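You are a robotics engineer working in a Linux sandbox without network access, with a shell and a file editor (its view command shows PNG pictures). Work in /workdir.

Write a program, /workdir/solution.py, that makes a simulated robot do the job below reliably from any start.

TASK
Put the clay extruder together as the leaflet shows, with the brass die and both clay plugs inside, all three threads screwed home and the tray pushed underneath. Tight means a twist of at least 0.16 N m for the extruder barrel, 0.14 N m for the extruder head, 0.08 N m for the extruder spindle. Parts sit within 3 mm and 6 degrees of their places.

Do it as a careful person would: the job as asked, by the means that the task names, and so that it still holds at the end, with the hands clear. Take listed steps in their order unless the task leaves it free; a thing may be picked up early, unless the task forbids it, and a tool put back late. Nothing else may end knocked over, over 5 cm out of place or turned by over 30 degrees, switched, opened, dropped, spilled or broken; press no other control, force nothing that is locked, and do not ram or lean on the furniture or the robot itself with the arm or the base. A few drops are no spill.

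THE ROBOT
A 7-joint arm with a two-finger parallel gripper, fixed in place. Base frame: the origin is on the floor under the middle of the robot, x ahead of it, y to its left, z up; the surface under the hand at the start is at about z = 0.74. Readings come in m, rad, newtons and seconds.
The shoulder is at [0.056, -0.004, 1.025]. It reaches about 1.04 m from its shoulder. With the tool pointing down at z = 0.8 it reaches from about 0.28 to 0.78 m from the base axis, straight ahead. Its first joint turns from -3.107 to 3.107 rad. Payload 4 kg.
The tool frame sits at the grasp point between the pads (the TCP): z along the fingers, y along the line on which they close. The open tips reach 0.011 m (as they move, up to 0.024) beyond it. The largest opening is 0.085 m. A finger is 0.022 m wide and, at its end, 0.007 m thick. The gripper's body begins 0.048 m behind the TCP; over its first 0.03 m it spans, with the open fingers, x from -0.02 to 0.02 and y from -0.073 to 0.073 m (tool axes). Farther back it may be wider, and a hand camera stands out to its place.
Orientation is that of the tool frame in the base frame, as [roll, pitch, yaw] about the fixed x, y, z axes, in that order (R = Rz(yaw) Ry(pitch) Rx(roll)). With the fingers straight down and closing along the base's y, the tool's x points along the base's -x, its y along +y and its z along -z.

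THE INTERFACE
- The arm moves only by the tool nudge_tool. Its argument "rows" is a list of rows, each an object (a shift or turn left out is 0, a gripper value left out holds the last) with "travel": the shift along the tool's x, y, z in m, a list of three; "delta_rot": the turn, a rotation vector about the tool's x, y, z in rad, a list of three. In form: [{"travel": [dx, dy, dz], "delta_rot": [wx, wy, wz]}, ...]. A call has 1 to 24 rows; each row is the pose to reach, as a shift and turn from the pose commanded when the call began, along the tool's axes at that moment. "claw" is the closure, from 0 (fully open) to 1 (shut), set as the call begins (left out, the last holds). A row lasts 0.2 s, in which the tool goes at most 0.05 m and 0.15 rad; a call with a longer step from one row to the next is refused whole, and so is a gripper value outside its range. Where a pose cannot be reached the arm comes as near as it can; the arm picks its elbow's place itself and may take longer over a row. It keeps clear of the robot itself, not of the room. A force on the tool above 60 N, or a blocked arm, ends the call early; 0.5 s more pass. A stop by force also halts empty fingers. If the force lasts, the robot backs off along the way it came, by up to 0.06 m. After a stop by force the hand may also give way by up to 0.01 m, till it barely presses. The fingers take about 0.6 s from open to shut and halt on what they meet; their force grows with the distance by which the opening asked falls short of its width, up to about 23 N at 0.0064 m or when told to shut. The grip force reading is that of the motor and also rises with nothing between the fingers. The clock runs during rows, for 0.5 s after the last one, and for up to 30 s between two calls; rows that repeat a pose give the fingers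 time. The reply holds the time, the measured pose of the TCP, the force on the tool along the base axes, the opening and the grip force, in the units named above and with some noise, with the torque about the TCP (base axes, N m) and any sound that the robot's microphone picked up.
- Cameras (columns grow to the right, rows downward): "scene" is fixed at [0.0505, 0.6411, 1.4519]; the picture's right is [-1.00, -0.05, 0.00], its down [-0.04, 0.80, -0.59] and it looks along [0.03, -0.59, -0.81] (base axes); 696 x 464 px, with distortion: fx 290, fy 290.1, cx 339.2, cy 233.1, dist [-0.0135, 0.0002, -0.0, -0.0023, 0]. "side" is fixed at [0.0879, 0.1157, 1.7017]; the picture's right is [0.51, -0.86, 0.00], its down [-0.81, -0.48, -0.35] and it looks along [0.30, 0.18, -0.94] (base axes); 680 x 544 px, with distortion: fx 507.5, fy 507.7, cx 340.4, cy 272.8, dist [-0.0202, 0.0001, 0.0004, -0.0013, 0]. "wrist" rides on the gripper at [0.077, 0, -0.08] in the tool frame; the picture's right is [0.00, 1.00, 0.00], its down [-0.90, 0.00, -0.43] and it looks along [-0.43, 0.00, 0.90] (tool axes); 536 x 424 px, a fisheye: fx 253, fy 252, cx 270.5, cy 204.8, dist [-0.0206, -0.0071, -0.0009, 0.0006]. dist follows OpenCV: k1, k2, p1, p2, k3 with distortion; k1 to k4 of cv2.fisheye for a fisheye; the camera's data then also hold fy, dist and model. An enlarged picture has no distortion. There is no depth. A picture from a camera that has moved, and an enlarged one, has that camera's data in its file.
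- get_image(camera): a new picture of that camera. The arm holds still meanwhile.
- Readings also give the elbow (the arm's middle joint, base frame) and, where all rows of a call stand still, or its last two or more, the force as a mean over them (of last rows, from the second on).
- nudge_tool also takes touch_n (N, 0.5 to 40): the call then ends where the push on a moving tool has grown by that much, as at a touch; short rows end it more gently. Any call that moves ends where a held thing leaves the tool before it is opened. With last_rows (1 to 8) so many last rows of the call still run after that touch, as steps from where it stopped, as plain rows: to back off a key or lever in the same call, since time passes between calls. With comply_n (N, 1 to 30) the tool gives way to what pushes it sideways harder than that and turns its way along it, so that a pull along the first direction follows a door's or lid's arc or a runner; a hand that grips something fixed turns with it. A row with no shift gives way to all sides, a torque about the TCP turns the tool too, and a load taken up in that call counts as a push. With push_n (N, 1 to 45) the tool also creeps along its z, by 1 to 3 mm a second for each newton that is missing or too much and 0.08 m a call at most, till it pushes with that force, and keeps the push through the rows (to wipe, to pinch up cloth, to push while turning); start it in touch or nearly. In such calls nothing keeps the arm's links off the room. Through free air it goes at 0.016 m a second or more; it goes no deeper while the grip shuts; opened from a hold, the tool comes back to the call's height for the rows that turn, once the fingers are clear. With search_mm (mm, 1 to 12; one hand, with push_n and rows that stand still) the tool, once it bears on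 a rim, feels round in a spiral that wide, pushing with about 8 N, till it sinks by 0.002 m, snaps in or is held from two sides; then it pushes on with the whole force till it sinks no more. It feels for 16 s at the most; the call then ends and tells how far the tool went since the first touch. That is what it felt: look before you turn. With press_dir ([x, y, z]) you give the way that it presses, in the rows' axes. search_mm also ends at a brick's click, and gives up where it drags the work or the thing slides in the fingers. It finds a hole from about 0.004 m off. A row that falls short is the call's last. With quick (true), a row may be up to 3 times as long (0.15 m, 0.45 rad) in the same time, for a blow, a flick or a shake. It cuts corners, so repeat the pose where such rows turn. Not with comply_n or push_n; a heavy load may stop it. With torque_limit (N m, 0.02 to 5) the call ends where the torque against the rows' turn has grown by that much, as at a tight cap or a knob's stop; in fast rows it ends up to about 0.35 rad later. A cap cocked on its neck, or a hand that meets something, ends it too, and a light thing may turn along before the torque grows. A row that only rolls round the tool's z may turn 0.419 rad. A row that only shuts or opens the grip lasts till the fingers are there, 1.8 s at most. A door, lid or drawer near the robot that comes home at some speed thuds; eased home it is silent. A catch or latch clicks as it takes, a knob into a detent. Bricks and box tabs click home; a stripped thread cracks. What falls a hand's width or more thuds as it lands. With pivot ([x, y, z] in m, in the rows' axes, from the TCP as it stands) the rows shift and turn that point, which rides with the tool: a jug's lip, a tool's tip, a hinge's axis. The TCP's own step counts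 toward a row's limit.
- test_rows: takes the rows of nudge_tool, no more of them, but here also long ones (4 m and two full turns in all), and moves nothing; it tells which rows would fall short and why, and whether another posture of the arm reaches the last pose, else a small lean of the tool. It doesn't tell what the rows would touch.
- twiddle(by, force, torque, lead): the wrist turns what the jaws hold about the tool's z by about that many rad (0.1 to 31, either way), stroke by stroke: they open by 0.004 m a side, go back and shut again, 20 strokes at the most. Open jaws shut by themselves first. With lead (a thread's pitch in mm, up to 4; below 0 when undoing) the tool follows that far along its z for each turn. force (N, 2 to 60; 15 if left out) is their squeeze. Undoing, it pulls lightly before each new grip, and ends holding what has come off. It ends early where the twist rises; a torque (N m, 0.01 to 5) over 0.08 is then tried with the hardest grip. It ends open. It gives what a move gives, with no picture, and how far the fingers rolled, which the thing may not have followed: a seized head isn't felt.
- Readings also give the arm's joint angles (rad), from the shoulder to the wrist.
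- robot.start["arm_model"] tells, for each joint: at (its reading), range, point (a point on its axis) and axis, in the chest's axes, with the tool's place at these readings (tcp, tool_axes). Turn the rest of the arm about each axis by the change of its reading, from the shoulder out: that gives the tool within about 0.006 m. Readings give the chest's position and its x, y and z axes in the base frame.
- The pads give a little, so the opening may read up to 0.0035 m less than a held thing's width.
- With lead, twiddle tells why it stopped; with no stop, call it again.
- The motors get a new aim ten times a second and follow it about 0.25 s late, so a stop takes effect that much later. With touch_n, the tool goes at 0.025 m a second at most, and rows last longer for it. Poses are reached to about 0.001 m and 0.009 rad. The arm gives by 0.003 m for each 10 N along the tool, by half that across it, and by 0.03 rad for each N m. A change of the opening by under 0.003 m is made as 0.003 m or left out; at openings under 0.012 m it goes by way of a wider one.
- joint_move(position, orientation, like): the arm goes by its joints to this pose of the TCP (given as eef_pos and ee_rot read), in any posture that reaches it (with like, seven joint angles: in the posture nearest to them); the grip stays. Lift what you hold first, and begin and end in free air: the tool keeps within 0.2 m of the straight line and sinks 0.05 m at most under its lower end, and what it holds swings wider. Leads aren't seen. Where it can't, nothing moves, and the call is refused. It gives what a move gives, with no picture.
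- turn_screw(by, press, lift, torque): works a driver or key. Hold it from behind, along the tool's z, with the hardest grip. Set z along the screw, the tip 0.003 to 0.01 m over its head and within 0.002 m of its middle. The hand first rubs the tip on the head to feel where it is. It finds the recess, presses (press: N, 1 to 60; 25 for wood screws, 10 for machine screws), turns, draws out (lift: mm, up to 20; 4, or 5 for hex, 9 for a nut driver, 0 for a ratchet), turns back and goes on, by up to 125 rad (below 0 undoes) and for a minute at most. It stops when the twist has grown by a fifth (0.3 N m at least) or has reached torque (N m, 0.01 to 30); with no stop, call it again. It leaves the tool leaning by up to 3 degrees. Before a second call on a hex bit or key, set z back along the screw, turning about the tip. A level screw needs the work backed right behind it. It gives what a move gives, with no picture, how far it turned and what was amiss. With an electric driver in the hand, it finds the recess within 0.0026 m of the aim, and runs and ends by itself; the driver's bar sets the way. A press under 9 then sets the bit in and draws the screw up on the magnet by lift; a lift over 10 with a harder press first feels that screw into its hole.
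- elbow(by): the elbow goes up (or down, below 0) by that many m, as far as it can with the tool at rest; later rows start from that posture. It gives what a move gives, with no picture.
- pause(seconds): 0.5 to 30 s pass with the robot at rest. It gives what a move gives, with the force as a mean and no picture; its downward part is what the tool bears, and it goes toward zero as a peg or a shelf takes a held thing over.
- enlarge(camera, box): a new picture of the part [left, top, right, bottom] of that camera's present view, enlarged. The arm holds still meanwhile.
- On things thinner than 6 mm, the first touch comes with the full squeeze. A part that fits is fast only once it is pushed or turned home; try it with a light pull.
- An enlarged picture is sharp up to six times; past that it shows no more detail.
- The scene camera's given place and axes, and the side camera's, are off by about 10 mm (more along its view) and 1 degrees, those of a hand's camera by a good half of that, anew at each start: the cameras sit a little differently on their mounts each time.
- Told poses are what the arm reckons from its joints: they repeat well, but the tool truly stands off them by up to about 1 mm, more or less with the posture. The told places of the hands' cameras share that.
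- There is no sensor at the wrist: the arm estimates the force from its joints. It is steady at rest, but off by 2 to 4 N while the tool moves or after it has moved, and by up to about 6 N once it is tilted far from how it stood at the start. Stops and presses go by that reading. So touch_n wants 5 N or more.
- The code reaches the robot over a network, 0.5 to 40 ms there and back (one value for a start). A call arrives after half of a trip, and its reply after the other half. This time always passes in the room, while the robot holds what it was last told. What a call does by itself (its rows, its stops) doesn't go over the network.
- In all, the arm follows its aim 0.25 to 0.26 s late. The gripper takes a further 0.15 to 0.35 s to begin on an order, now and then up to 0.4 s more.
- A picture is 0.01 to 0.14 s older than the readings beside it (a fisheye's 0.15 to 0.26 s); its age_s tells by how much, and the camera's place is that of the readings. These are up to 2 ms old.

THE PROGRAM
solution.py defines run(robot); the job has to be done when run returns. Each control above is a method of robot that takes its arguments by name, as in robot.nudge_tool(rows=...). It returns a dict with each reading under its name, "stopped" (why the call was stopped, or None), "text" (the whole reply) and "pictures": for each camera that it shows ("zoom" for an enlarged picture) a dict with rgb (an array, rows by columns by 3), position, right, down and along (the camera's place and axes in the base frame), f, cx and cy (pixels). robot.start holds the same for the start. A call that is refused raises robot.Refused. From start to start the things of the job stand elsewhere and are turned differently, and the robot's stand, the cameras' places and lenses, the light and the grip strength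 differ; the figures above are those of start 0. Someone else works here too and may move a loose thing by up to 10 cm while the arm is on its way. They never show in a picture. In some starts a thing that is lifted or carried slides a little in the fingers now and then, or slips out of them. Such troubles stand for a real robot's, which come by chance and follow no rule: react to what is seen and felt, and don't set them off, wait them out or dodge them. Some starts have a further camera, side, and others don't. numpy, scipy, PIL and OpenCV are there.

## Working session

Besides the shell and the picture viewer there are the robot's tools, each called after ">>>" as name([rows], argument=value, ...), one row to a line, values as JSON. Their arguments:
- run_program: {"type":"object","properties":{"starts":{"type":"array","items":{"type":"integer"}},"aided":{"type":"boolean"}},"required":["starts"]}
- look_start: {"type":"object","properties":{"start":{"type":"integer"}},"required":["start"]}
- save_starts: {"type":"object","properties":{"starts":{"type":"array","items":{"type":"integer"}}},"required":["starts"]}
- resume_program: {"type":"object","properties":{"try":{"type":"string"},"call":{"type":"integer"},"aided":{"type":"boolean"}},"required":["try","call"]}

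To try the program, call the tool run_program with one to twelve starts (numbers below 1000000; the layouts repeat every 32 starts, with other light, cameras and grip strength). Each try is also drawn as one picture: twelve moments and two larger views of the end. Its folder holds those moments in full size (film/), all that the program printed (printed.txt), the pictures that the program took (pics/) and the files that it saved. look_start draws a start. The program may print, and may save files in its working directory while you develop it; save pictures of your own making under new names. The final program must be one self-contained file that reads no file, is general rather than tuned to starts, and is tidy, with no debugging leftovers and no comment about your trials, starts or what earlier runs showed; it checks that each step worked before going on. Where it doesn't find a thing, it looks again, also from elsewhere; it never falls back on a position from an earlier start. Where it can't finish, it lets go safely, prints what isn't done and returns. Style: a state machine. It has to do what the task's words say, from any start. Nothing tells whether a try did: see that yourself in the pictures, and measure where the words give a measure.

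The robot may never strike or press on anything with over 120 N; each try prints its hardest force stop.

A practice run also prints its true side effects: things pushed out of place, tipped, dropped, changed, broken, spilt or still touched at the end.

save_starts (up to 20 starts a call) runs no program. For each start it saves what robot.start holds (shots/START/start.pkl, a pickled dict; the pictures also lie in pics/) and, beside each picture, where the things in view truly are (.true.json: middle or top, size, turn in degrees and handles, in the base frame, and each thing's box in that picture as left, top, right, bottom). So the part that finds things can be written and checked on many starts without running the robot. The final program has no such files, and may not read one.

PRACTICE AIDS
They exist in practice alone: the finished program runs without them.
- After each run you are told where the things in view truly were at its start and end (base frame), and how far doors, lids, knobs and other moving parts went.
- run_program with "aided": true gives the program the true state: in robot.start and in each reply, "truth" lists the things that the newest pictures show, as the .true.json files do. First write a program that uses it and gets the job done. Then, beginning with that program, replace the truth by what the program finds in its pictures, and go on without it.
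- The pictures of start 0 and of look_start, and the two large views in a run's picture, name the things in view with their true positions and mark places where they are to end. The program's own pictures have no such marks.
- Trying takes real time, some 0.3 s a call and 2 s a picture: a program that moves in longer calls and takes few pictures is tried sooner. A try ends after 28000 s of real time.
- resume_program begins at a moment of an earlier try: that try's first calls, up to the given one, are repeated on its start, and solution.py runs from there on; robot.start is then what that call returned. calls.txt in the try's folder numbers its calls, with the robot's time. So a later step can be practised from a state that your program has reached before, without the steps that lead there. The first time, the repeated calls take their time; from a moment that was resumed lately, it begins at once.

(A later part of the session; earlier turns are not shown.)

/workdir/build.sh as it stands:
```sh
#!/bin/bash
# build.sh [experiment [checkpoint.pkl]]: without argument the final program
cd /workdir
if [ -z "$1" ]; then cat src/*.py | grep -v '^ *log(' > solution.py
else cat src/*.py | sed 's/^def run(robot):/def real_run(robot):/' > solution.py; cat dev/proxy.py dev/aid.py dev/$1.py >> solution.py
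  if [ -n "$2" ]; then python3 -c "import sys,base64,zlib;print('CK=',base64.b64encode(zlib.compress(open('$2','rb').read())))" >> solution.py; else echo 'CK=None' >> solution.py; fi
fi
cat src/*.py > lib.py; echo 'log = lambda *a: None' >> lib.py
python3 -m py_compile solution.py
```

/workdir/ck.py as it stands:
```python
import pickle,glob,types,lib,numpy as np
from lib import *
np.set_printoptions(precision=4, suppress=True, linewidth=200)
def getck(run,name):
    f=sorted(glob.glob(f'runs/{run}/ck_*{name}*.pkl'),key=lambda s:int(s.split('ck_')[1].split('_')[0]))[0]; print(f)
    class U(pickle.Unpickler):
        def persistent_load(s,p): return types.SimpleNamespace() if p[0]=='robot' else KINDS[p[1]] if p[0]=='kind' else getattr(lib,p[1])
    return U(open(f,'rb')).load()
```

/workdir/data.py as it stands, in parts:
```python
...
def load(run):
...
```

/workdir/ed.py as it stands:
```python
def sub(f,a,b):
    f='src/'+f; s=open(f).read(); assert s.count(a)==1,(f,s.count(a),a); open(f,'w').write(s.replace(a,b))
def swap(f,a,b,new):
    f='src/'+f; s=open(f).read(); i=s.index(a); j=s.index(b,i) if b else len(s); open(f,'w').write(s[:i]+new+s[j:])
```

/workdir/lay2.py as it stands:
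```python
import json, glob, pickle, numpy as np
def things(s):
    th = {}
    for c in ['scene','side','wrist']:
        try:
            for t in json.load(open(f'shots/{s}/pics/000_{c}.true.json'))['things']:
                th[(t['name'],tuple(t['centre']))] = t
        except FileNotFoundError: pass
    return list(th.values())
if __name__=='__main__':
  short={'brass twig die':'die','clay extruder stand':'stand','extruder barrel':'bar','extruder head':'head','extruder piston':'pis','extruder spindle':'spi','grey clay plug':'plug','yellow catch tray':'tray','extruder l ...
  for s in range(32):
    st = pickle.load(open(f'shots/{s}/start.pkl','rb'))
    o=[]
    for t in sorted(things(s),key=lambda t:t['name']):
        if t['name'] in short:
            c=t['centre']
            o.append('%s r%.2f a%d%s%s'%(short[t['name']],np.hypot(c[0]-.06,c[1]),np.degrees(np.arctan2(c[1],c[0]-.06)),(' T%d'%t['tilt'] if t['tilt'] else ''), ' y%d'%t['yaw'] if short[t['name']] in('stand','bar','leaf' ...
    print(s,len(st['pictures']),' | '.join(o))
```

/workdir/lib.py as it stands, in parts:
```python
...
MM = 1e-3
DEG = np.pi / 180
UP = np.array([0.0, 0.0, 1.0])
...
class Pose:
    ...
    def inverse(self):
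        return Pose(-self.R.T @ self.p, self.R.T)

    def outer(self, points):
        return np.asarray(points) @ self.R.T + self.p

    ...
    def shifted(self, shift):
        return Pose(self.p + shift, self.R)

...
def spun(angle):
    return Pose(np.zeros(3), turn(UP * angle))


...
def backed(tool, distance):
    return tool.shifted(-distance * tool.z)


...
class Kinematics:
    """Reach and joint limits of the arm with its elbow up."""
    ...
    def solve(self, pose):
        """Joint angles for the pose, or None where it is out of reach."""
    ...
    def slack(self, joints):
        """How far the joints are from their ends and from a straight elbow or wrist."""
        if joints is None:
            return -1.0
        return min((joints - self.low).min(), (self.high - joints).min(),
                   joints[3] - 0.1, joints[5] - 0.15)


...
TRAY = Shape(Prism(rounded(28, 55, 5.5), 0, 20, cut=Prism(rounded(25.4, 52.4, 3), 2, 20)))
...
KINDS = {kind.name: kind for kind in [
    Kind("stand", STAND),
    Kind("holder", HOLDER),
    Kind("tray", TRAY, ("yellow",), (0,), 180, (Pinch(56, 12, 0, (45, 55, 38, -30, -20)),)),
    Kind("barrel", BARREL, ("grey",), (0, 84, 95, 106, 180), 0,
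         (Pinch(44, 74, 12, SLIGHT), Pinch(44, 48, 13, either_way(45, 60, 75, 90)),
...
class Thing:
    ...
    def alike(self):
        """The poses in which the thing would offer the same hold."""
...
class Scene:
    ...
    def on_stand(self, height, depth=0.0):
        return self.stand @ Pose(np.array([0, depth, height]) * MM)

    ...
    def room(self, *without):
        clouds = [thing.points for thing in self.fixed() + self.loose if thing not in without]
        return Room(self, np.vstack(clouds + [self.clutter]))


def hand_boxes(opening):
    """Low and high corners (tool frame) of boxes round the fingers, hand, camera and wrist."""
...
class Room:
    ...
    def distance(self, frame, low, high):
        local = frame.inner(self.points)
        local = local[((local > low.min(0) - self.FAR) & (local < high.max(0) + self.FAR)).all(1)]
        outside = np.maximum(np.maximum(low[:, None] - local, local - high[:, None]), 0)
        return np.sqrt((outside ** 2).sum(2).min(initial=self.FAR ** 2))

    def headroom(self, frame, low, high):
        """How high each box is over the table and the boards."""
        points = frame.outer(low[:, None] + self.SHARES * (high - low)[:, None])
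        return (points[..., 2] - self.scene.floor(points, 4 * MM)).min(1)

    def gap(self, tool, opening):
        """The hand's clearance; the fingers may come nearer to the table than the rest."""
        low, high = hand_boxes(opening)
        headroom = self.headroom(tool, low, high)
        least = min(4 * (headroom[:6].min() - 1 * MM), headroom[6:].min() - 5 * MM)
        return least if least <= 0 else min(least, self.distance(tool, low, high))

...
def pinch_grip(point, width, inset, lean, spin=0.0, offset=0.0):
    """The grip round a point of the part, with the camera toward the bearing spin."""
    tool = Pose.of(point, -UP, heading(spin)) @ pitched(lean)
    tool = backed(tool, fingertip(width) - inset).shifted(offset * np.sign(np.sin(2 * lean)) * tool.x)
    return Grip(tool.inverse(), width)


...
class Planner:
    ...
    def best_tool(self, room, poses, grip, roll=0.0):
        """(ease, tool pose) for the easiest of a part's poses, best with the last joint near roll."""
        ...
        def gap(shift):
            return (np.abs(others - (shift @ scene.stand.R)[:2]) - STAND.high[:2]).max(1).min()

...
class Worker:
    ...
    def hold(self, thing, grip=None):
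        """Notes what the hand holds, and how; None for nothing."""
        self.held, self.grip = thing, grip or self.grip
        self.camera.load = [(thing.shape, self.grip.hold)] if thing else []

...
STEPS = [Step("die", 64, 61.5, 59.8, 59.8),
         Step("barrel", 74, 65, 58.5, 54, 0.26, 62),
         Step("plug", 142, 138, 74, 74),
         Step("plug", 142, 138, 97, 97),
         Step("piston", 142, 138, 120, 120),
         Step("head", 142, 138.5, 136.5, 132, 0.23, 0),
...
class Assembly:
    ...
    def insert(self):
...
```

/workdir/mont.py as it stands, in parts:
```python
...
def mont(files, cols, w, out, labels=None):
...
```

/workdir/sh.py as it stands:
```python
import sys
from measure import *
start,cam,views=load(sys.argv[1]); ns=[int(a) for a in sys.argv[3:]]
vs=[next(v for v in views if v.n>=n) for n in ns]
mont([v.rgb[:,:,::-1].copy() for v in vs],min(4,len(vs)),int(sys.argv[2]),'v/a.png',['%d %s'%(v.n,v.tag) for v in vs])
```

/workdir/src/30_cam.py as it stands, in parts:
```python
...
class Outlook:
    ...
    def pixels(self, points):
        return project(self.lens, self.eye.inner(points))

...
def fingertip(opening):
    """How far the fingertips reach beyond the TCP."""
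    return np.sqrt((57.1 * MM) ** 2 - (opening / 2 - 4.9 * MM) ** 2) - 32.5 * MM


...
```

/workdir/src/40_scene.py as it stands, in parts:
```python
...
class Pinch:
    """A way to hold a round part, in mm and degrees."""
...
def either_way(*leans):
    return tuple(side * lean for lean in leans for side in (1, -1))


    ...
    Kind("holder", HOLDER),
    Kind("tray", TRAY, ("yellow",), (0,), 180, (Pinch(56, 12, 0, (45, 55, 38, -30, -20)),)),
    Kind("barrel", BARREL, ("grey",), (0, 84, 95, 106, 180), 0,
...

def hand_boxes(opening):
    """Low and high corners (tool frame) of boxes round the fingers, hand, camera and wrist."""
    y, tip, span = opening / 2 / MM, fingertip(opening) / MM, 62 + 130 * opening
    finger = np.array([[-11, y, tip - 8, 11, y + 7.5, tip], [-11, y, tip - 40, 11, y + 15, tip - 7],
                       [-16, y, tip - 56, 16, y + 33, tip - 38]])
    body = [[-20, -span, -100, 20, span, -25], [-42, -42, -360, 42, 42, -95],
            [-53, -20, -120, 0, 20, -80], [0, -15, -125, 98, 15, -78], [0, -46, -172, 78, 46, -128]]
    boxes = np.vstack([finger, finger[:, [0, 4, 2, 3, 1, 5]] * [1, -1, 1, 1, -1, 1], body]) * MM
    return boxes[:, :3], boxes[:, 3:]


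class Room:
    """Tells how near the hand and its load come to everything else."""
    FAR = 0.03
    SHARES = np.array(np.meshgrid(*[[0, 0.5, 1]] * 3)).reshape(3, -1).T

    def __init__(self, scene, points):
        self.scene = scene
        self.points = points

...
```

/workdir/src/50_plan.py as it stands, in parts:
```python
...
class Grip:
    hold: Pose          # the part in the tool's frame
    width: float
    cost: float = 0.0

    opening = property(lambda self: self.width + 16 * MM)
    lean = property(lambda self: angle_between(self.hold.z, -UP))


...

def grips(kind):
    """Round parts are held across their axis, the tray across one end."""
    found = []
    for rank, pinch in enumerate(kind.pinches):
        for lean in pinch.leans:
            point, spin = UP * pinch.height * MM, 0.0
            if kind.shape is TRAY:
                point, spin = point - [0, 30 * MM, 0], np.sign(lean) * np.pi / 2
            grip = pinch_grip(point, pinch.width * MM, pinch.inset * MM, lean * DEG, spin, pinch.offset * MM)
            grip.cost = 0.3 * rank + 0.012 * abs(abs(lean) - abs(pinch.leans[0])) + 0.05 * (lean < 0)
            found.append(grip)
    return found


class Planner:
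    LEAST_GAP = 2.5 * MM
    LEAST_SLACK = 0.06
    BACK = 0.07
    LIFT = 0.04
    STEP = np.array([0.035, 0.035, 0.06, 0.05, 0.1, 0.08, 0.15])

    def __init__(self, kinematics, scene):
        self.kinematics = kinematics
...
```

```bash
cd /workdir && cat > t8.py <<'E'
import pickle, numpy as np, lib, sys
from lib import *
from lay2 import things
def world(s):
    st=pickle.load(open(f'shots/{s}/start.pkl','rb')); K=Kinematics(st); sc=Scene(); th=things(s)
    def P(t,z): return Pose(np.r_[t['centre'][:2],z])@spun(t['yaw']*DEG)
    g=lambda n:[t for t in th if n in t['name']]
    sc.stand=P(g('stand')[0],.74); sc.stack=[(x.kind,x.seat) for x in STEPS[:-1]]
    sc.boards=[P(t,.74) for t in g('ware board')]
    tray=Thing(KINDS['tray'],P(g('tray')[0],.752)); sc.loose=[tray,Thing(KINDS['holder'],P(g('spindle')[0],.752))]
    return K,sc,tray
if __name__=='__main__':
  opts=[(0,0),(20,10),(30,10),(38,10),(46,10)]
  for s in range(32):
    try: K,sc,tray=world(s)
    except IndexError: print(s,'-'); continue
    pl=Planner(K,sc); room=sc.room(tray); o=[]
    for lean,off in opts:
        best=(0,0,0)
        for sg in (1,-1):
          for spin in (0,np.pi):
            side=-sg*np.cos(spin)
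            g=pinch_grip(np.array([side*off,-53.7,14])*MM,2.6*MM,(7 if lean<15 else 3)*MM,sg*lean*DEG,spin,0)
            a=pl.best_tool(room,tray.alike(),g)[0]; b=pl.best_tool(room,[sc.on_stand(10,-23)],g)[0]
            best=max(best,(min(a,b),a,b))
        o.append('%d:%.1f/%.1f'%(lean,best[1],best[2]))
    print(s,'r%.2f'%np.linalg.norm((tray.centre-K.base)[:2]),' '.join(o))
E
python3 t8.py
```

```text
0 r0.61 0:1.9/0.0 20:1.9/0.0 30:1.9/0.0 38:1.8/0.0 46:1.7/0.0
1 r0.74 0:1.8/0.0 20:1.9/0.0 30:1.9/0.0 38:1.8/0.0 46:1.8/0.0
2 r0.74 0:1.8/0.0 20:1.9/0.0 30:1.9/0.0 38:1.9/0.0 46:1.8/0.0
3 r0.65 0:1.9/0.0 20:1.9/0.0 30:1.8/0.0 38:1.8/0.0 46:1.7/0.0
4 r0.72 0:1.9/0.0 20:1.9/0.0 30:1.8/0.0 38:1.8/0.0 46:1.7/0.0
5 r0.66 0:1.9/0.0 20:1.9/0.0 30:1.8/0.0 38:1.8/0.0 46:1.7/0.0
6 r0.69 0:1.9/0.0 20:1.8/0.0 30:1.8/0.0 38:1.8/0.0 46:1.7/0.0
7 r0.66 0:1.9/0.0 20:1.9/0.0 30:1.8/0.0 38:1.8/0.0 46:1.7/0.0
8 r0.55 0:1.9/0.0 20:1.9/0.0 30:1.8/0.0 38:1.8/0.0 46:1.6/0.0
9 r0.69 0:1.9/0.0 20:1.9/0.0 30:1.9/0.0 38:1.9/0.0 46:1.8/0.0
10 r0.68 0:1.9/0.0 20:1.9/0.0 30:1.9/0.0 38:1.9/0.0 46:1.9/0.0
11 r0.69 0:1.9/0.0 20:1.9/0.0 30:1.9/0.0 38:1.9/0.0 46:1.9/0.0
12 r0.69 0:1.9/0.0 20:1.9/0.0 30:1.9/0.0 38:1.9/0.0 46:1.9/0.0
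13 r0.72 0:1.9/0.0 20:1.9/0.0 30:1.8/0.0 38:1.7/0.0 46:1.7/0.0
14 r0.70 0:1.9/0.0 20:1.9/0.0 30:1.9/0.0 38:1.9/0.0 46:1.8/0.0
15 r0.77 0:0.0/0.0 20:1.9/0.0 30:1.9/0.0 38:1.9/0.0 46:1.8/0.0
16 r0.64 0:1.9/0.0 20:1.9/0.0 30:1.9/0.0 38:1.8/0.0 46:1.7/0.0
17 r0.63 0:1.9/0.0 20:1.9/0.0 30:1.8/0.0 38:1.8/0.0 46:1.7/0.0
18 r0.61 0:1.9/0.0 20:1.9/0.0 30:1.8/0.0 38:1.8/0.0 46:1.6/0.0
19 r0.70 0:1.9/0.0 20:1.9/0.0 30:1.8/0.0 38:1.8/0.0 46:1.7/0.0
20 r0.73 0:1.8/0.0 20:1.9/0.0 30:1.8/0.0 38:1.9/0.0 46:1.9/0.0
21 r0.78 0:0.0/0.0 20:1.8/0.0 30:1.8/0.0 38:1.8/0.0 46:1.7/0.0
22 r0.72 0:1.9/0.0 20:1.9/0.0 30:1.8/0.0 38:1.9/0.0 46:1.9/0.0
23 r0.70 0:1.9/0.0 20:1.9/0.0 30:1.9/0.0 38:1.9/0.0 46:1.8/0.0
24 r0.70 0:1.9/0.0 20:1.9/0.0 30:1.9/0.0 38:1.9/0.0 46:1.8/0.0
25 r0.71 0:1.9/0.0 20:1.9/0.0 30:1.8/0.0 38:1.8/0.0 46:1.7/0.0
26 r0.66 0:1.9/0.0 20:1.9/0.0 30:1.8/0.0 38:1.8/0.0 46:1.7/0.0
27 r0.62 0:1.9/0.0 20:1.9/0.0 30:1.8/0.0 38:1.8/0.0 46:1.7/0.0
28 r0.68 0:1.9/0.0 20:1.9/0.0 30:1.8/0.0 38:1.8/0.0 46:1.7/0.0
29 r0.71 0:1.9/0.0 20:1.9/0.0 30:1.8/0.0 38:1.8/0.0 46:1.8/0.0
30 r0.71 0:1.9/0.0 20:1.9/0.0 30:1.9/0.0 38:1.9/0.0 46:1.8/0.0
31 r0.71 0:1.9/0.0 20:1.9/0.0 30:1.9/0.0 38:1.8/0.0 46:1.8/0.0
```

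```bash
cd /workdir && python3 - <<'E'
from t8 import *
K,sc,tray=world(0); room=sc.room(tray)
for lean,off in [(0,0),(20,10),(30,10),(38,10),(46,10),(55,10)]:
  for sg,spin in ((1,0),(-1,np.pi)):
    side=-sg*np.cos(spin)
    g=pinch_grip(np.array([side*off,-53.7,14])*MM,2.6*MM,(7 if lean<15 else 3)*MM,sg*lean*DEG,spin,0)
    tool=sc.on_stand(10,-23)@g.hold.inverse()
    low,high=hand_boxes(.0026)
    print(sg*lean, round(K.slack(K.solve(tool)),2), [round(room.distance(tool,low[k:k+1],high[k:k+1])*1000) for k in range(len(low))], np.round(room.headroom(tool,low,high)*1000).astype(int), [round(room.gap(p,w)*1000) for p,w in [(tool,.0186),(backed(tool,.025),.0186),(tool.shifted(.04*UP),.0026)]])
E
python3 sh.py 014_start227 620 566 582
```

```text
0 0.5 [15, 20, 30, 8, 14, 9, 0, 7, 29, 30, 10] [ 17  24  55   7  14  45  56 126 111 109 159] [0, 0, 0]
0 0.5 [8, 14, 9, 15, 20, 30, 0, 7, 29, 30, 10] [  7  14  45  17  24  55  56 126 111 109 159] [0, 0, 0]
20 0.69 [16, 20, 30, 9, 14, 8, 0, 9, 30, 30, 10] [ 17  24  51   7  14  41  51 119 100 107 154] [0, 1, 0]
-20 0.69 [9, 14, 8, 16, 20, 30, 0, 9, 29, 30, 30] [  7  14  41  17  24  51  51 119 109  84 138] [0, 1, 0]
30 0.65 [15, 18, 30, 7, 12, 8, 0, 20, 30, 30, 14] [ 16  22  46   6  12  36  44 104  85 100 153] [0, 10, 2]
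-30 0.83 [7, 12, 8, 15, 18, 30, 0, 20, 30, 30, 30] [  6  12  36  16  22  46  44 104 102  61 114] [0, 10, 2]
38 0.55 [14, 17, 30, 6, 10, 8, 1, 30, 30, 30, 30] [ 15  20  42   5  10  32  38  90  71  92 142] [0, 18, 6]
-38 0.94 [6, 10, 8, 14, 17, 30, 1, 30, 30, 30, 30] [ 5 10 32 15 20 42 38 90 94 42 94] [0, 18, 6]
46 0.48 [14, 16, 30, 6, 9, 8, 5, 30, 30, 30, 30] [ 14  19  37   4   9  27  32  75  56  93 128] [0, 18, 12]
-46 0.81 [6, 9, 8, 14, 16, 30, 5, 30, 30, 30, 30] [ 4  9 27 14 19 37 32 75 94 23 72] [0, 18, 12]
55 0.43 [14, 15, 25, 5, 7, 8, 5, 30, 30, 30, 30] [ 13  17  31   3   7  21  24  56  39  81 110] [0, 18, 19]
-55 0.66 [5, 7, 8, 14, 15, 25, 5, 30, 30, 30, 30] [ 3  7 21 13 17 31 24 56 82  1 46] [-4, 10, 19]
```

```bash
cd /workdir && ls runs/014_start227/film/ runs/014_start227/pics | head -30; sed -n '/^#562 /,/^#584 /p' runs/014_start227/log.txt | grep '^#' | sed 's/ M \[[^]]*\]//; s/mean force: \[[^]]*\]//' | cut -c1-170
```

```text
runs/014_start227/film/:
00_0s.png
01_42s.png
02_96s.png
03_137s.png
04_203s.png
05_295s.png
06_499s.png
07_722s.png
08_946s.png
09_1119s.png
10_1380s.png
11_1550s.png

runs/014_start227/pics:
000_scene.json
000_scene.png
000_side.json
000_side.png
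000_wrist.json
000_wrist.png
001_wrist.json
001_wrist.png
004_wrist.json
004_wrist.png
007_zoom.json
007_zoom.png
009_zoom.json
009_zoom.png
013_zoom.json
#562 pic 162 FETCH tray {'camera': 'wrist', 'box': [227, 116, 491, 379]}
#563 1283.3/1947 nudge 24  [490.6 272.  930.9] F [3.0, -1.8, -3.5] w2.8 g19 q [ 0.34  0.59 -0.32  1.46  0.14  1.1   0.45] 
#564 1286.6/1953 nudge 14  [399.1 316.9 808.6] F [3.0, 0.2, -2.1] w2.8 g19 q [ 0.35  0.74 -0.53  1.77  0.39  0.73  1.12] 
#565 1288.2/1955 elbow 0 {'by': 0.3} [399.6 317.  809. ] F [4.0, 0.2, -2.3] w2.8 g20 q [ 0.56  0.67 -0.19  1.78  0.05  0.69  1.42] out of reach, approached as far as the 
#566 pic 163 SLIDE_TRAY tray {'camera': 'wrist', 'box': [228, 118, 490, 380]}
#567 pic 164 SLIDE_TRAY tray {'camera': 'wrist', 'box': [303, 125, 536, 357]}
#568 1290.3/1960 nudge 6 {'touch_n': 7.0} [399.7 316.2 787.3] F [3.7, 0.5, -0.2] w2.8 g19 q [ 0.6   0.71 -0.16  1.79  0.08  0.64  1.39] 
#569 1293.8/1966 nudge 15 {'touch_n': 7.0} [443.6 346.  786.8] F [1.6, -1.9, -2.4] w2.8 g19 q [ 0.59  0.79 -0.17  1.6   0.09  0.75  1.4 ] 
#570 1295.4/1970 nudge 5 {'touch_n': 7.0} [443.6 345.9 782.3] F [3.6, -0.5, -0.6] w2.8 g19 q [ 0.6   0.8  -0.17  1.6   0.09  0.74  1.4 ] 
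#571 1296.7/1973 nudge 2 {'claw': 0.782} [443.7 346.  781.2] F [4.2, -0.4, -2.2] w18.9 g0 q [ 0.6   0.8  -0.17  1.6   0.09  0.74  1.4 ] 
#572 1297.8/1974 nudge 3  [444.6 344.8 805.8] F [4.7, 0.4, -3.1] w18.9 g0 q [ 0.59  0.76 -0.18  1.59  0.09  0.79  1.4 ] 
#573 1298.8/1975 nudge 2  [446.  343.  841.4] F [4.7, 0.8, -4.0] w18.9 g0 q [ 0.58  0.7  -0.18  1.56  0.09  0.88  1.4 ] 
#574 1302.0/1977 nudge 13  [373.5 282.5 933.1] F [3.7, -0.8, -2.0] w18.9 g0 q [ 0.94  0.17  0.24  2.2  -0.13  0.34  0.12] 
#575 pic 165 CHECK_TRAY tray {'camera': 'wrist', 'box': [190, 34, 351, 195]}
#576 1303.8/1980 nudge 2 {'claw': 1.0} [373.7 282.6 933.2] F [3.7, -1.1, -1.9] w0.0 g19 q [ 0.94  0.17  0.24  2.2  -0.13  0.34  0.12] 
#577 1308.1/1985 nudge 19  [413.5 329.2 822.7] F [4.4, -0.4, -1.8] w0.0 g20 q [ 0.53  0.64 -0.34  1.83  0.4   0.6   1.84] 
#578 1310.7/1987 nudge 10 {'touch_n': 7.0} [412.4 329.5 783. ] F [4.7, 0.5, -2.6] w0.0 g19 q [ 0.57  0.71 -0.29  1.86  0.45  0.49  1.79] 
#579 1316.0/1999 nudge 24 {'touch_n': 7.0} [450.5 354.8 782.8] F [3.3, -2.6, -1.5] w0.0 g19 q [ 0.56  0.78 -0.29  1.7   0.41  0.59  1.87] 
#580 1317.0/2002 nudge 2 {'touch_n': 7.0} [450.7 354.8 782.8] F [1.5, -5.1, -0.3] w0.0 g19 q [ 0.56  0.78 -0.29  1.69  0.41  0.6   1.87] 
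#581 1318.1/2004 nudge 3  [441.7 348.  782.5] F [6.0, -0.5, -3.1] w0.0 g19 q [ 0.57  0.76 -0.29  1.73  0.41  0.58  1.86] 
#582 1319.2/2005 nudge 3  [432.9 342.8 823.4] F [2.8, -0.5, -3.9] w0.0 g20 q [ 0.54  0.68 -0.33  1.74  0.39  0.65  1.88] 
#583 1323.7/2010 nudge 19  [375.1 282.4 933.1] F [5.5, -1.5, -2.2] w0.0 g19 q [ 0.9   0.17  0.2   2.2  -0.12  0.34  0.12] 
#584 pic 166 CHECK_TRAY tray {'camera': 'wrist', 'box': [190, 35, 351, 195]}
```

```bash
cd /workdir && python3 - <<'E'
from measure import *
start,cam,views=load('014_start227')
from ck import getck
cam.mount=getck('014_start227','FETCH_tray').hand.camera.mount
ims=[]
for n in (567,4,74):
    v=next(v for v in views if v.n>=n); im=cv2.resize(v.rgb[:,:,::-1],None,fx=2,fy=2)
    y=v.opening/2/MM; tip=fingertip(v.opening)/MM
    d=41.4*DEG-np.arcsin((y-4.9)/57.1)-7.4*DEG
    J=[(30.6+31.8*np.cos(d),-84+31.8*np.sin(d)),(y+25.7,tip-51.4),(30.6,-84)]
    for x,col in ((13.5,(0,255,255)),(6,(255,255,0))):
      for (a,b) in J:
        for s in (1,-1):
            pts=np.array([[x,s*(a+7*np.cos(t)),b+7*np.sin(t)] for t in np.arange(0,6.3,.2)])*MM
            for p in v.pixels(v.tool.outer(pts)): cv2.circle(im,tuple((p*2).astype(int)),2,col,-1)
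    ims.append(cv2.convertScaleAbs(im,alpha=1.8))
mont(ims,3,520,'v/a.png')
E
```

```text
runs/014_start227/ck_470_FETCH_tray.pkl
```

View /workdir/v/a.png

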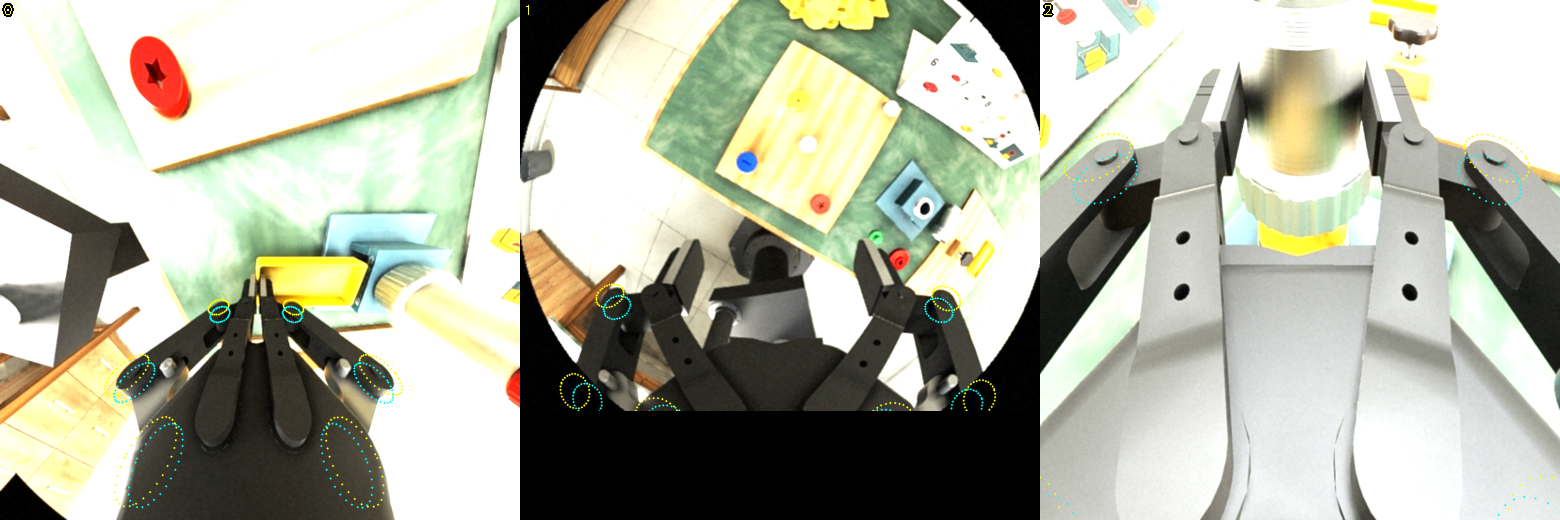

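```bash
cd /workdir && cat > /tmp/e2.py <<'E'
import sys; sys.path.insert(0,'/workdir')
from ed import *
swap('40_scene.py','def hand_boxes(','class Room:','''def hand_boxes(opening):
    """Low and high corners (tool frame) of boxes round the fingers, links, camera and wrist."""
    def paired(boxes):
        return np.vstack([boxes, np.array(boxes)[:, [0, 4, 2, 3, 1, 5]] * [1, -1, 1, 1, -1, 1]])

    y, tip = opening / 2 / MM, fingertip(opening) / MM
    crank = 34 * DEG - np.arcsin((y - 4.9) / 57.1)
    out, back = 37.6 + 31.8 * np.cos(crank), -77 + 31.8 * np.sin(crank)
    finger = [[-11, y, tip - 8, 11, y + 7.5, tip], [-11, y, tip - 40, 11, y + 15, tip - 7],
              [-16, y, tip - 56, 16, y + 17, tip - 38]]
    links = [[-14, 0, -100, 14, y + 32.5, tip - 44], [-14, 0, -100, 14, out, back],
             [-14, 0, -100, 14, (out + y + 40) / 2, (back + tip - 37) / 2], [-20, 0, -100, 20, y + 15, tip - 50]]
    body = [[-20, -42, -100, 20, 42, -68], [-42, -42, -360, 42, 42, -95], [-53, -20, -120, 0, 20, -80],
            [0, -15, -125, 98, 15, -78], [0, -46, -172, 78, 46, -128]]
    boxes = np.vstack([paired(finger), paired(links), body]) * MM
    return boxes[:, :3], boxes[:, 3:]


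''')
sub('40_scene.py', '(Pinch(56, 12, 0, (45, 55, 38, -30, -20)),)', '(Pinch(2.6, 14, 4, either_way(32, 40)),)')
swap('50_plan.py', 'def grips(kind):', 'class Planner', '''def grips(kind):
    """Round parts are held across their axis; the tray by an end wall, toward the hand's side."""
    found = []
    for rank, pinch in enumerate(kind.pinches):
        for lean, spin in product(pinch.leans, (0, np.pi) if kind.shape is TRAY else (0,)):
            point = UP * pinch.height
            if kind.shape is TRAY:
                point += [-8 * np.sign(lean) * np.cos(spin), -53.7, 0]
            grip = pinch_grip(point * MM, pinch.width * MM, pinch.inset * MM, lean * DEG, spin, pinch.offset * MM)
            grip.cost = 0.3 * rank + 0.012 * (abs(lean) - abs(pinch.leans[0])) + 0.05 * (lean < 0)
            found.append(grip)
    return found


''')
sub('50_plan.py','opening = property(lambda self: self.width + 16 * MM)','opening = property(lambda self: self.width + (16 if self.width > 5 * MM else 10) * MM)')
E
python3 /tmp/e2.py && ./build.sh full && python3 - <<'E'
from t8 import *
for s in range(32):
    K,sc,tray=world(s); pl=Planner(K,sc); room=sc.room(tray)
    print(s,' '.join('%d:%.1f/%.1f'%(np.sign(g.hold.z[0])*g.lean/DEG,pl.best_tool(room,tray.alike(),g)[0],pl.best_tool(room,[sc.on_stand(10,-23)],g)[0]) for g in grips(tray.kind)))
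for g in grips(tray.kind):
    tool=sc.on_stand(10,-23)@g.hold.inverse()
    low,high=hand_boxes(g.opening)
    print(round(g.lean/DEG), [round(room.distance(tool,low[k:k+1],high[k:k+1])*1000) for k in range(len(low))], [round(room.gap(p,w)*1000) for p,w in [(tool,g.opening),(backed(tool,.025),g.opening),(tool.shifted(.04*UP),.0026)]])
E
```

```text
0 32:1.7/1.1 32:1.8/1.1 -32:1.8/1.2 -32:1.7/1.2 40:1.6/1.1 40:1.6/1.1 -40:1.7/1.2 -40:0.0/1.2
1 32:1.9/1.1 32:1.7/1.1 -32:1.7/1.1 -32:1.8/1.2 40:1.8/1.1 40:1.8/1.0 -40:1.8/1.0 -40:0.0/1.2
2 32:1.9/1.1 32:0.0/1.1 -32:0.0/1.2 -32:1.8/1.2 40:1.9/1.1 40:1.6/1.1 -40:1.6/1.1 -40:0.0/1.2
3 32:1.7/1.1 32:1.8/1.1 -32:1.8/1.2 -32:1.7/1.2 40:1.6/1.1 40:1.6/1.1 -40:1.7/1.2 -40:0.0/1.2
4 32:1.8/0.0 32:1.5/1.0 -32:1.5/1.1 -32:1.8/0.0 40:1.6/0.0 40:1.5/1.1 -40:1.5/1.1 -40:0.0/0.0
5 32:1.7/1.1 32:1.8/1.1 -32:1.8/1.2 -32:1.7/1.2 40:1.6/1.1 40:1.6/1.1 -40:1.7/1.2 -40:0.0/1.2
6 32:1.7/1.1 32:1.8/1.1 -32:1.8/1.2 -32:1.7/1.2 40:1.6/1.1 40:1.7/1.1 -40:1.7/1.2 -40:0.0/1.2
7 32:1.7/1.1 32:1.8/1.1 -32:1.8/1.2 -32:1.7/1.2 40:1.6/1.0 40:1.6/1.1 -40:1.7/1.2 -40:0.0/1.2
8 32:1.6/1.0 32:1.7/1.0 -32:1.8/1.1 -32:1.7/1.1 40:1.5/1.0 40:1.6/0.9 -40:1.7/1.1 -40:0.0/1.0
9 32:1.8/1.1 32:1.8/1.1 -32:1.8/1.2 -32:1.8/1.2 40:1.8/1.1 40:1.8/1.1 -40:1.9/1.2 -40:0.0/1.2
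10 32:1.8/1.1 32:1.9/1.1 -32:1.9/1.2 -32:1.8/1.2 40:1.8/1.1 40:1.9/1.1 -40:1.9/1.1 -40:0.0/1.2
11 32:1.8/1.1 32:1.9/1.1 -32:1.9/1.2 -32:1.7/1.2 40:1.8/1.1 40:1.8/1.1 -40:1.9/1.2 -40:0.0/1.2
12 32:1.8/1.1 32:1.9/1.1 -32:1.9/1.2 -32:1.7/1.2 40:1.8/1.1 40:1.9/1.1 -40:1.9/1.2 -40:0.0/1.2
13 32:1.7/1.1 32:1.7/1.1 -32:1.7/1.2 -32:1.8/1.2 40:1.6/1.1 40:1.6/1.1 -40:1.6/1.1 -40:0.0/1.2
14 32:1.9/1.1 32:1.7/1.1 -32:1.7/1.2 -32:1.8/1.1 40:1.9/1.0 40:1.7/1.1 -40:1.8/1.2 -40:0.0/1.0
15 32:1.9/1.1 32:0.0/1.0 -32:0.0/1.0 -32:1.8/1.2 40:1.9/1.1 40:0.0/0.8 -40:0.0/0.8 -40:0.0/1.2
16 32:1.7/1.1 32:1.8/1.1 -32:1.8/1.2 -32:1.8/1.2 40:1.6/1.1 40:1.7/1.1 -40:1.7/1.2 -40:0.0/1.1
17 32:1.7/1.1 32:1.8/1.1 -32:1.8/1.2 -32:1.7/1.2 40:1.6/1.1 40:1.6/1.1 -40:1.7/1.2 -40:0.0/1.1
18 32:1.6/1.1 32:1.7/1.1 -32:1.7/1.2 -32:1.7/1.2 40:1.6/1.0 40:1.6/1.0 -40:1.7/0.0 -40:0.0/1.2
19 32:1.7/1.1 32:1.8/1.1 -32:1.8/1.2 -32:1.7/1.2 40:1.6/1.1 40:1.6/1.1 -40:1.7/1.2 -40:0.0/1.2
20 32:1.8/1.1 32:1.8/1.1 -32:1.8/1.2 -32:1.8/1.2 40:1.8/1.1 40:1.8/1.1 -40:1.9/1.1 -40:0.0/1.2
21 32:1.7/1.1 32:0.0/1.1 -32:0.0/1.1 -32:1.8/1.1 40:1.6/1.0 40:0.0/1.1 -40:0.0/1.1 -40:0.0/1.1
22 32:1.8/1.1 32:1.8/0.9 -32:1.8/1.0 -32:1.8/1.1 40:1.8/1.1 40:1.9/0.0 -40:1.9/0.0 -40:0.0/1.2
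23 32:1.8/1.1 32:1.9/1.0 -32:1.9/1.1 -32:1.7/1.1 40:1.8/1.1 40:1.9/0.8 -40:1.9/0.0 -40:0.0/1.2
24 32:1.9/1.1 32:1.4/1.1 -32:1.4/1.2 -32:1.8/1.1 40:1.9/1.1 40:1.4/1.1 -40:1.4/1.2 -40:0.0/1.1
25 32:1.7/1.1 32:1.8/1.1 -32:1.7/1.1 -32:1.7/1.2 40:1.6/1.1 40:1.6/0.9 -40:1.7/0.0 -40:0.0/1.2
26 32:1.7/1.1 32:1.8/1.1 -32:1.8/1.2 -32:1.8/1.2 40:1.6/1.1 40:1.7/1.1 -40:1.7/0.0 -40:0.0/1.2
27 32:1.6/1.0 32:1.7/1.1 -32:1.8/1.1 -32:1.7/1.2 40:1.6/1.0 40:1.6/1.0 -40:1.7/1.1 -40:0.0/1.1
28 32:1.7/1.1 32:1.8/1.1 -32:1.8/1.2 -32:1.7/1.2 40:1.6/1.1 40:1.6/1.1 -40:1.7/1.2 -40:0.0/1.2
29 32:1.8/1.1 32:1.8/1.1 -32:1.8/1.2 -32:1.8/1.2 40:1.8/1.1 40:1.8/1.1 -40:1.8/1.2 -40:0.0/1.2
30 32:1.9/1.1 32:1.7/1.1 -32:1.7/1.2 -32:1.8/1.2 40:1.9/1.1 40:1.7/1.1 -40:1.7/1.2 -40:0.0/1.1
31 32:1.8/1.1 32:1.8/1.1 -32:1.8/1.1 -32:1.8/1.2 40:1.8/1.1 40:1.8/1.0 -40:1.8/1.1 -40:0.0/1.2
32 [19, 21, 30, 5, 11, 19, 30, 30, 30, 30, 4, 20, 7, 22, 30, 21, 30, 30, 16] [4, 21, 13]
32 [5, 11, 19, 19, 21, 30, 4, 20, 7, 22, 30, 30, 30, 30, 30, 21, 30, 30, 16] [4, 21, 13]
32 [19, 21, 30, 5, 11, 19, 30, 30, 30, 30, 4, 20, 7, 22, 30, 21, 30, 20, 30] [4, 21, 13]
32 [5, 11, 19, 19, 21, 30, 4, 20, 7, 22, 30, 30, 30, 30, 30, 21, 30, 30, 30] [4, 21, 13]
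40 [19, 21, 30, 4, 9, 19, 30, 30, 30, 30, 4, 29, 13, 22, 30, 30, 30, 30, 30] [4, 21, 20]
40 [4, 9, 19, 19, 21, 30, 4, 29, 13, 22, 30, 30, 30, 30, 30, 30, 30, 30, 30] [4, 21, 20]
40 [19, 21, 30, 4, 9, 19, 30, 30, 30, 30, 4, 29, 13, 22, 30, 30, 30, 5, 30] [4, 14, 20]
40 [4, 9, 19, 19, 21, 30, 4, 29, 13, 22, 30, 30, 30, 30, 30, 30, 30, 30, 30] [4, 21, 20]
```

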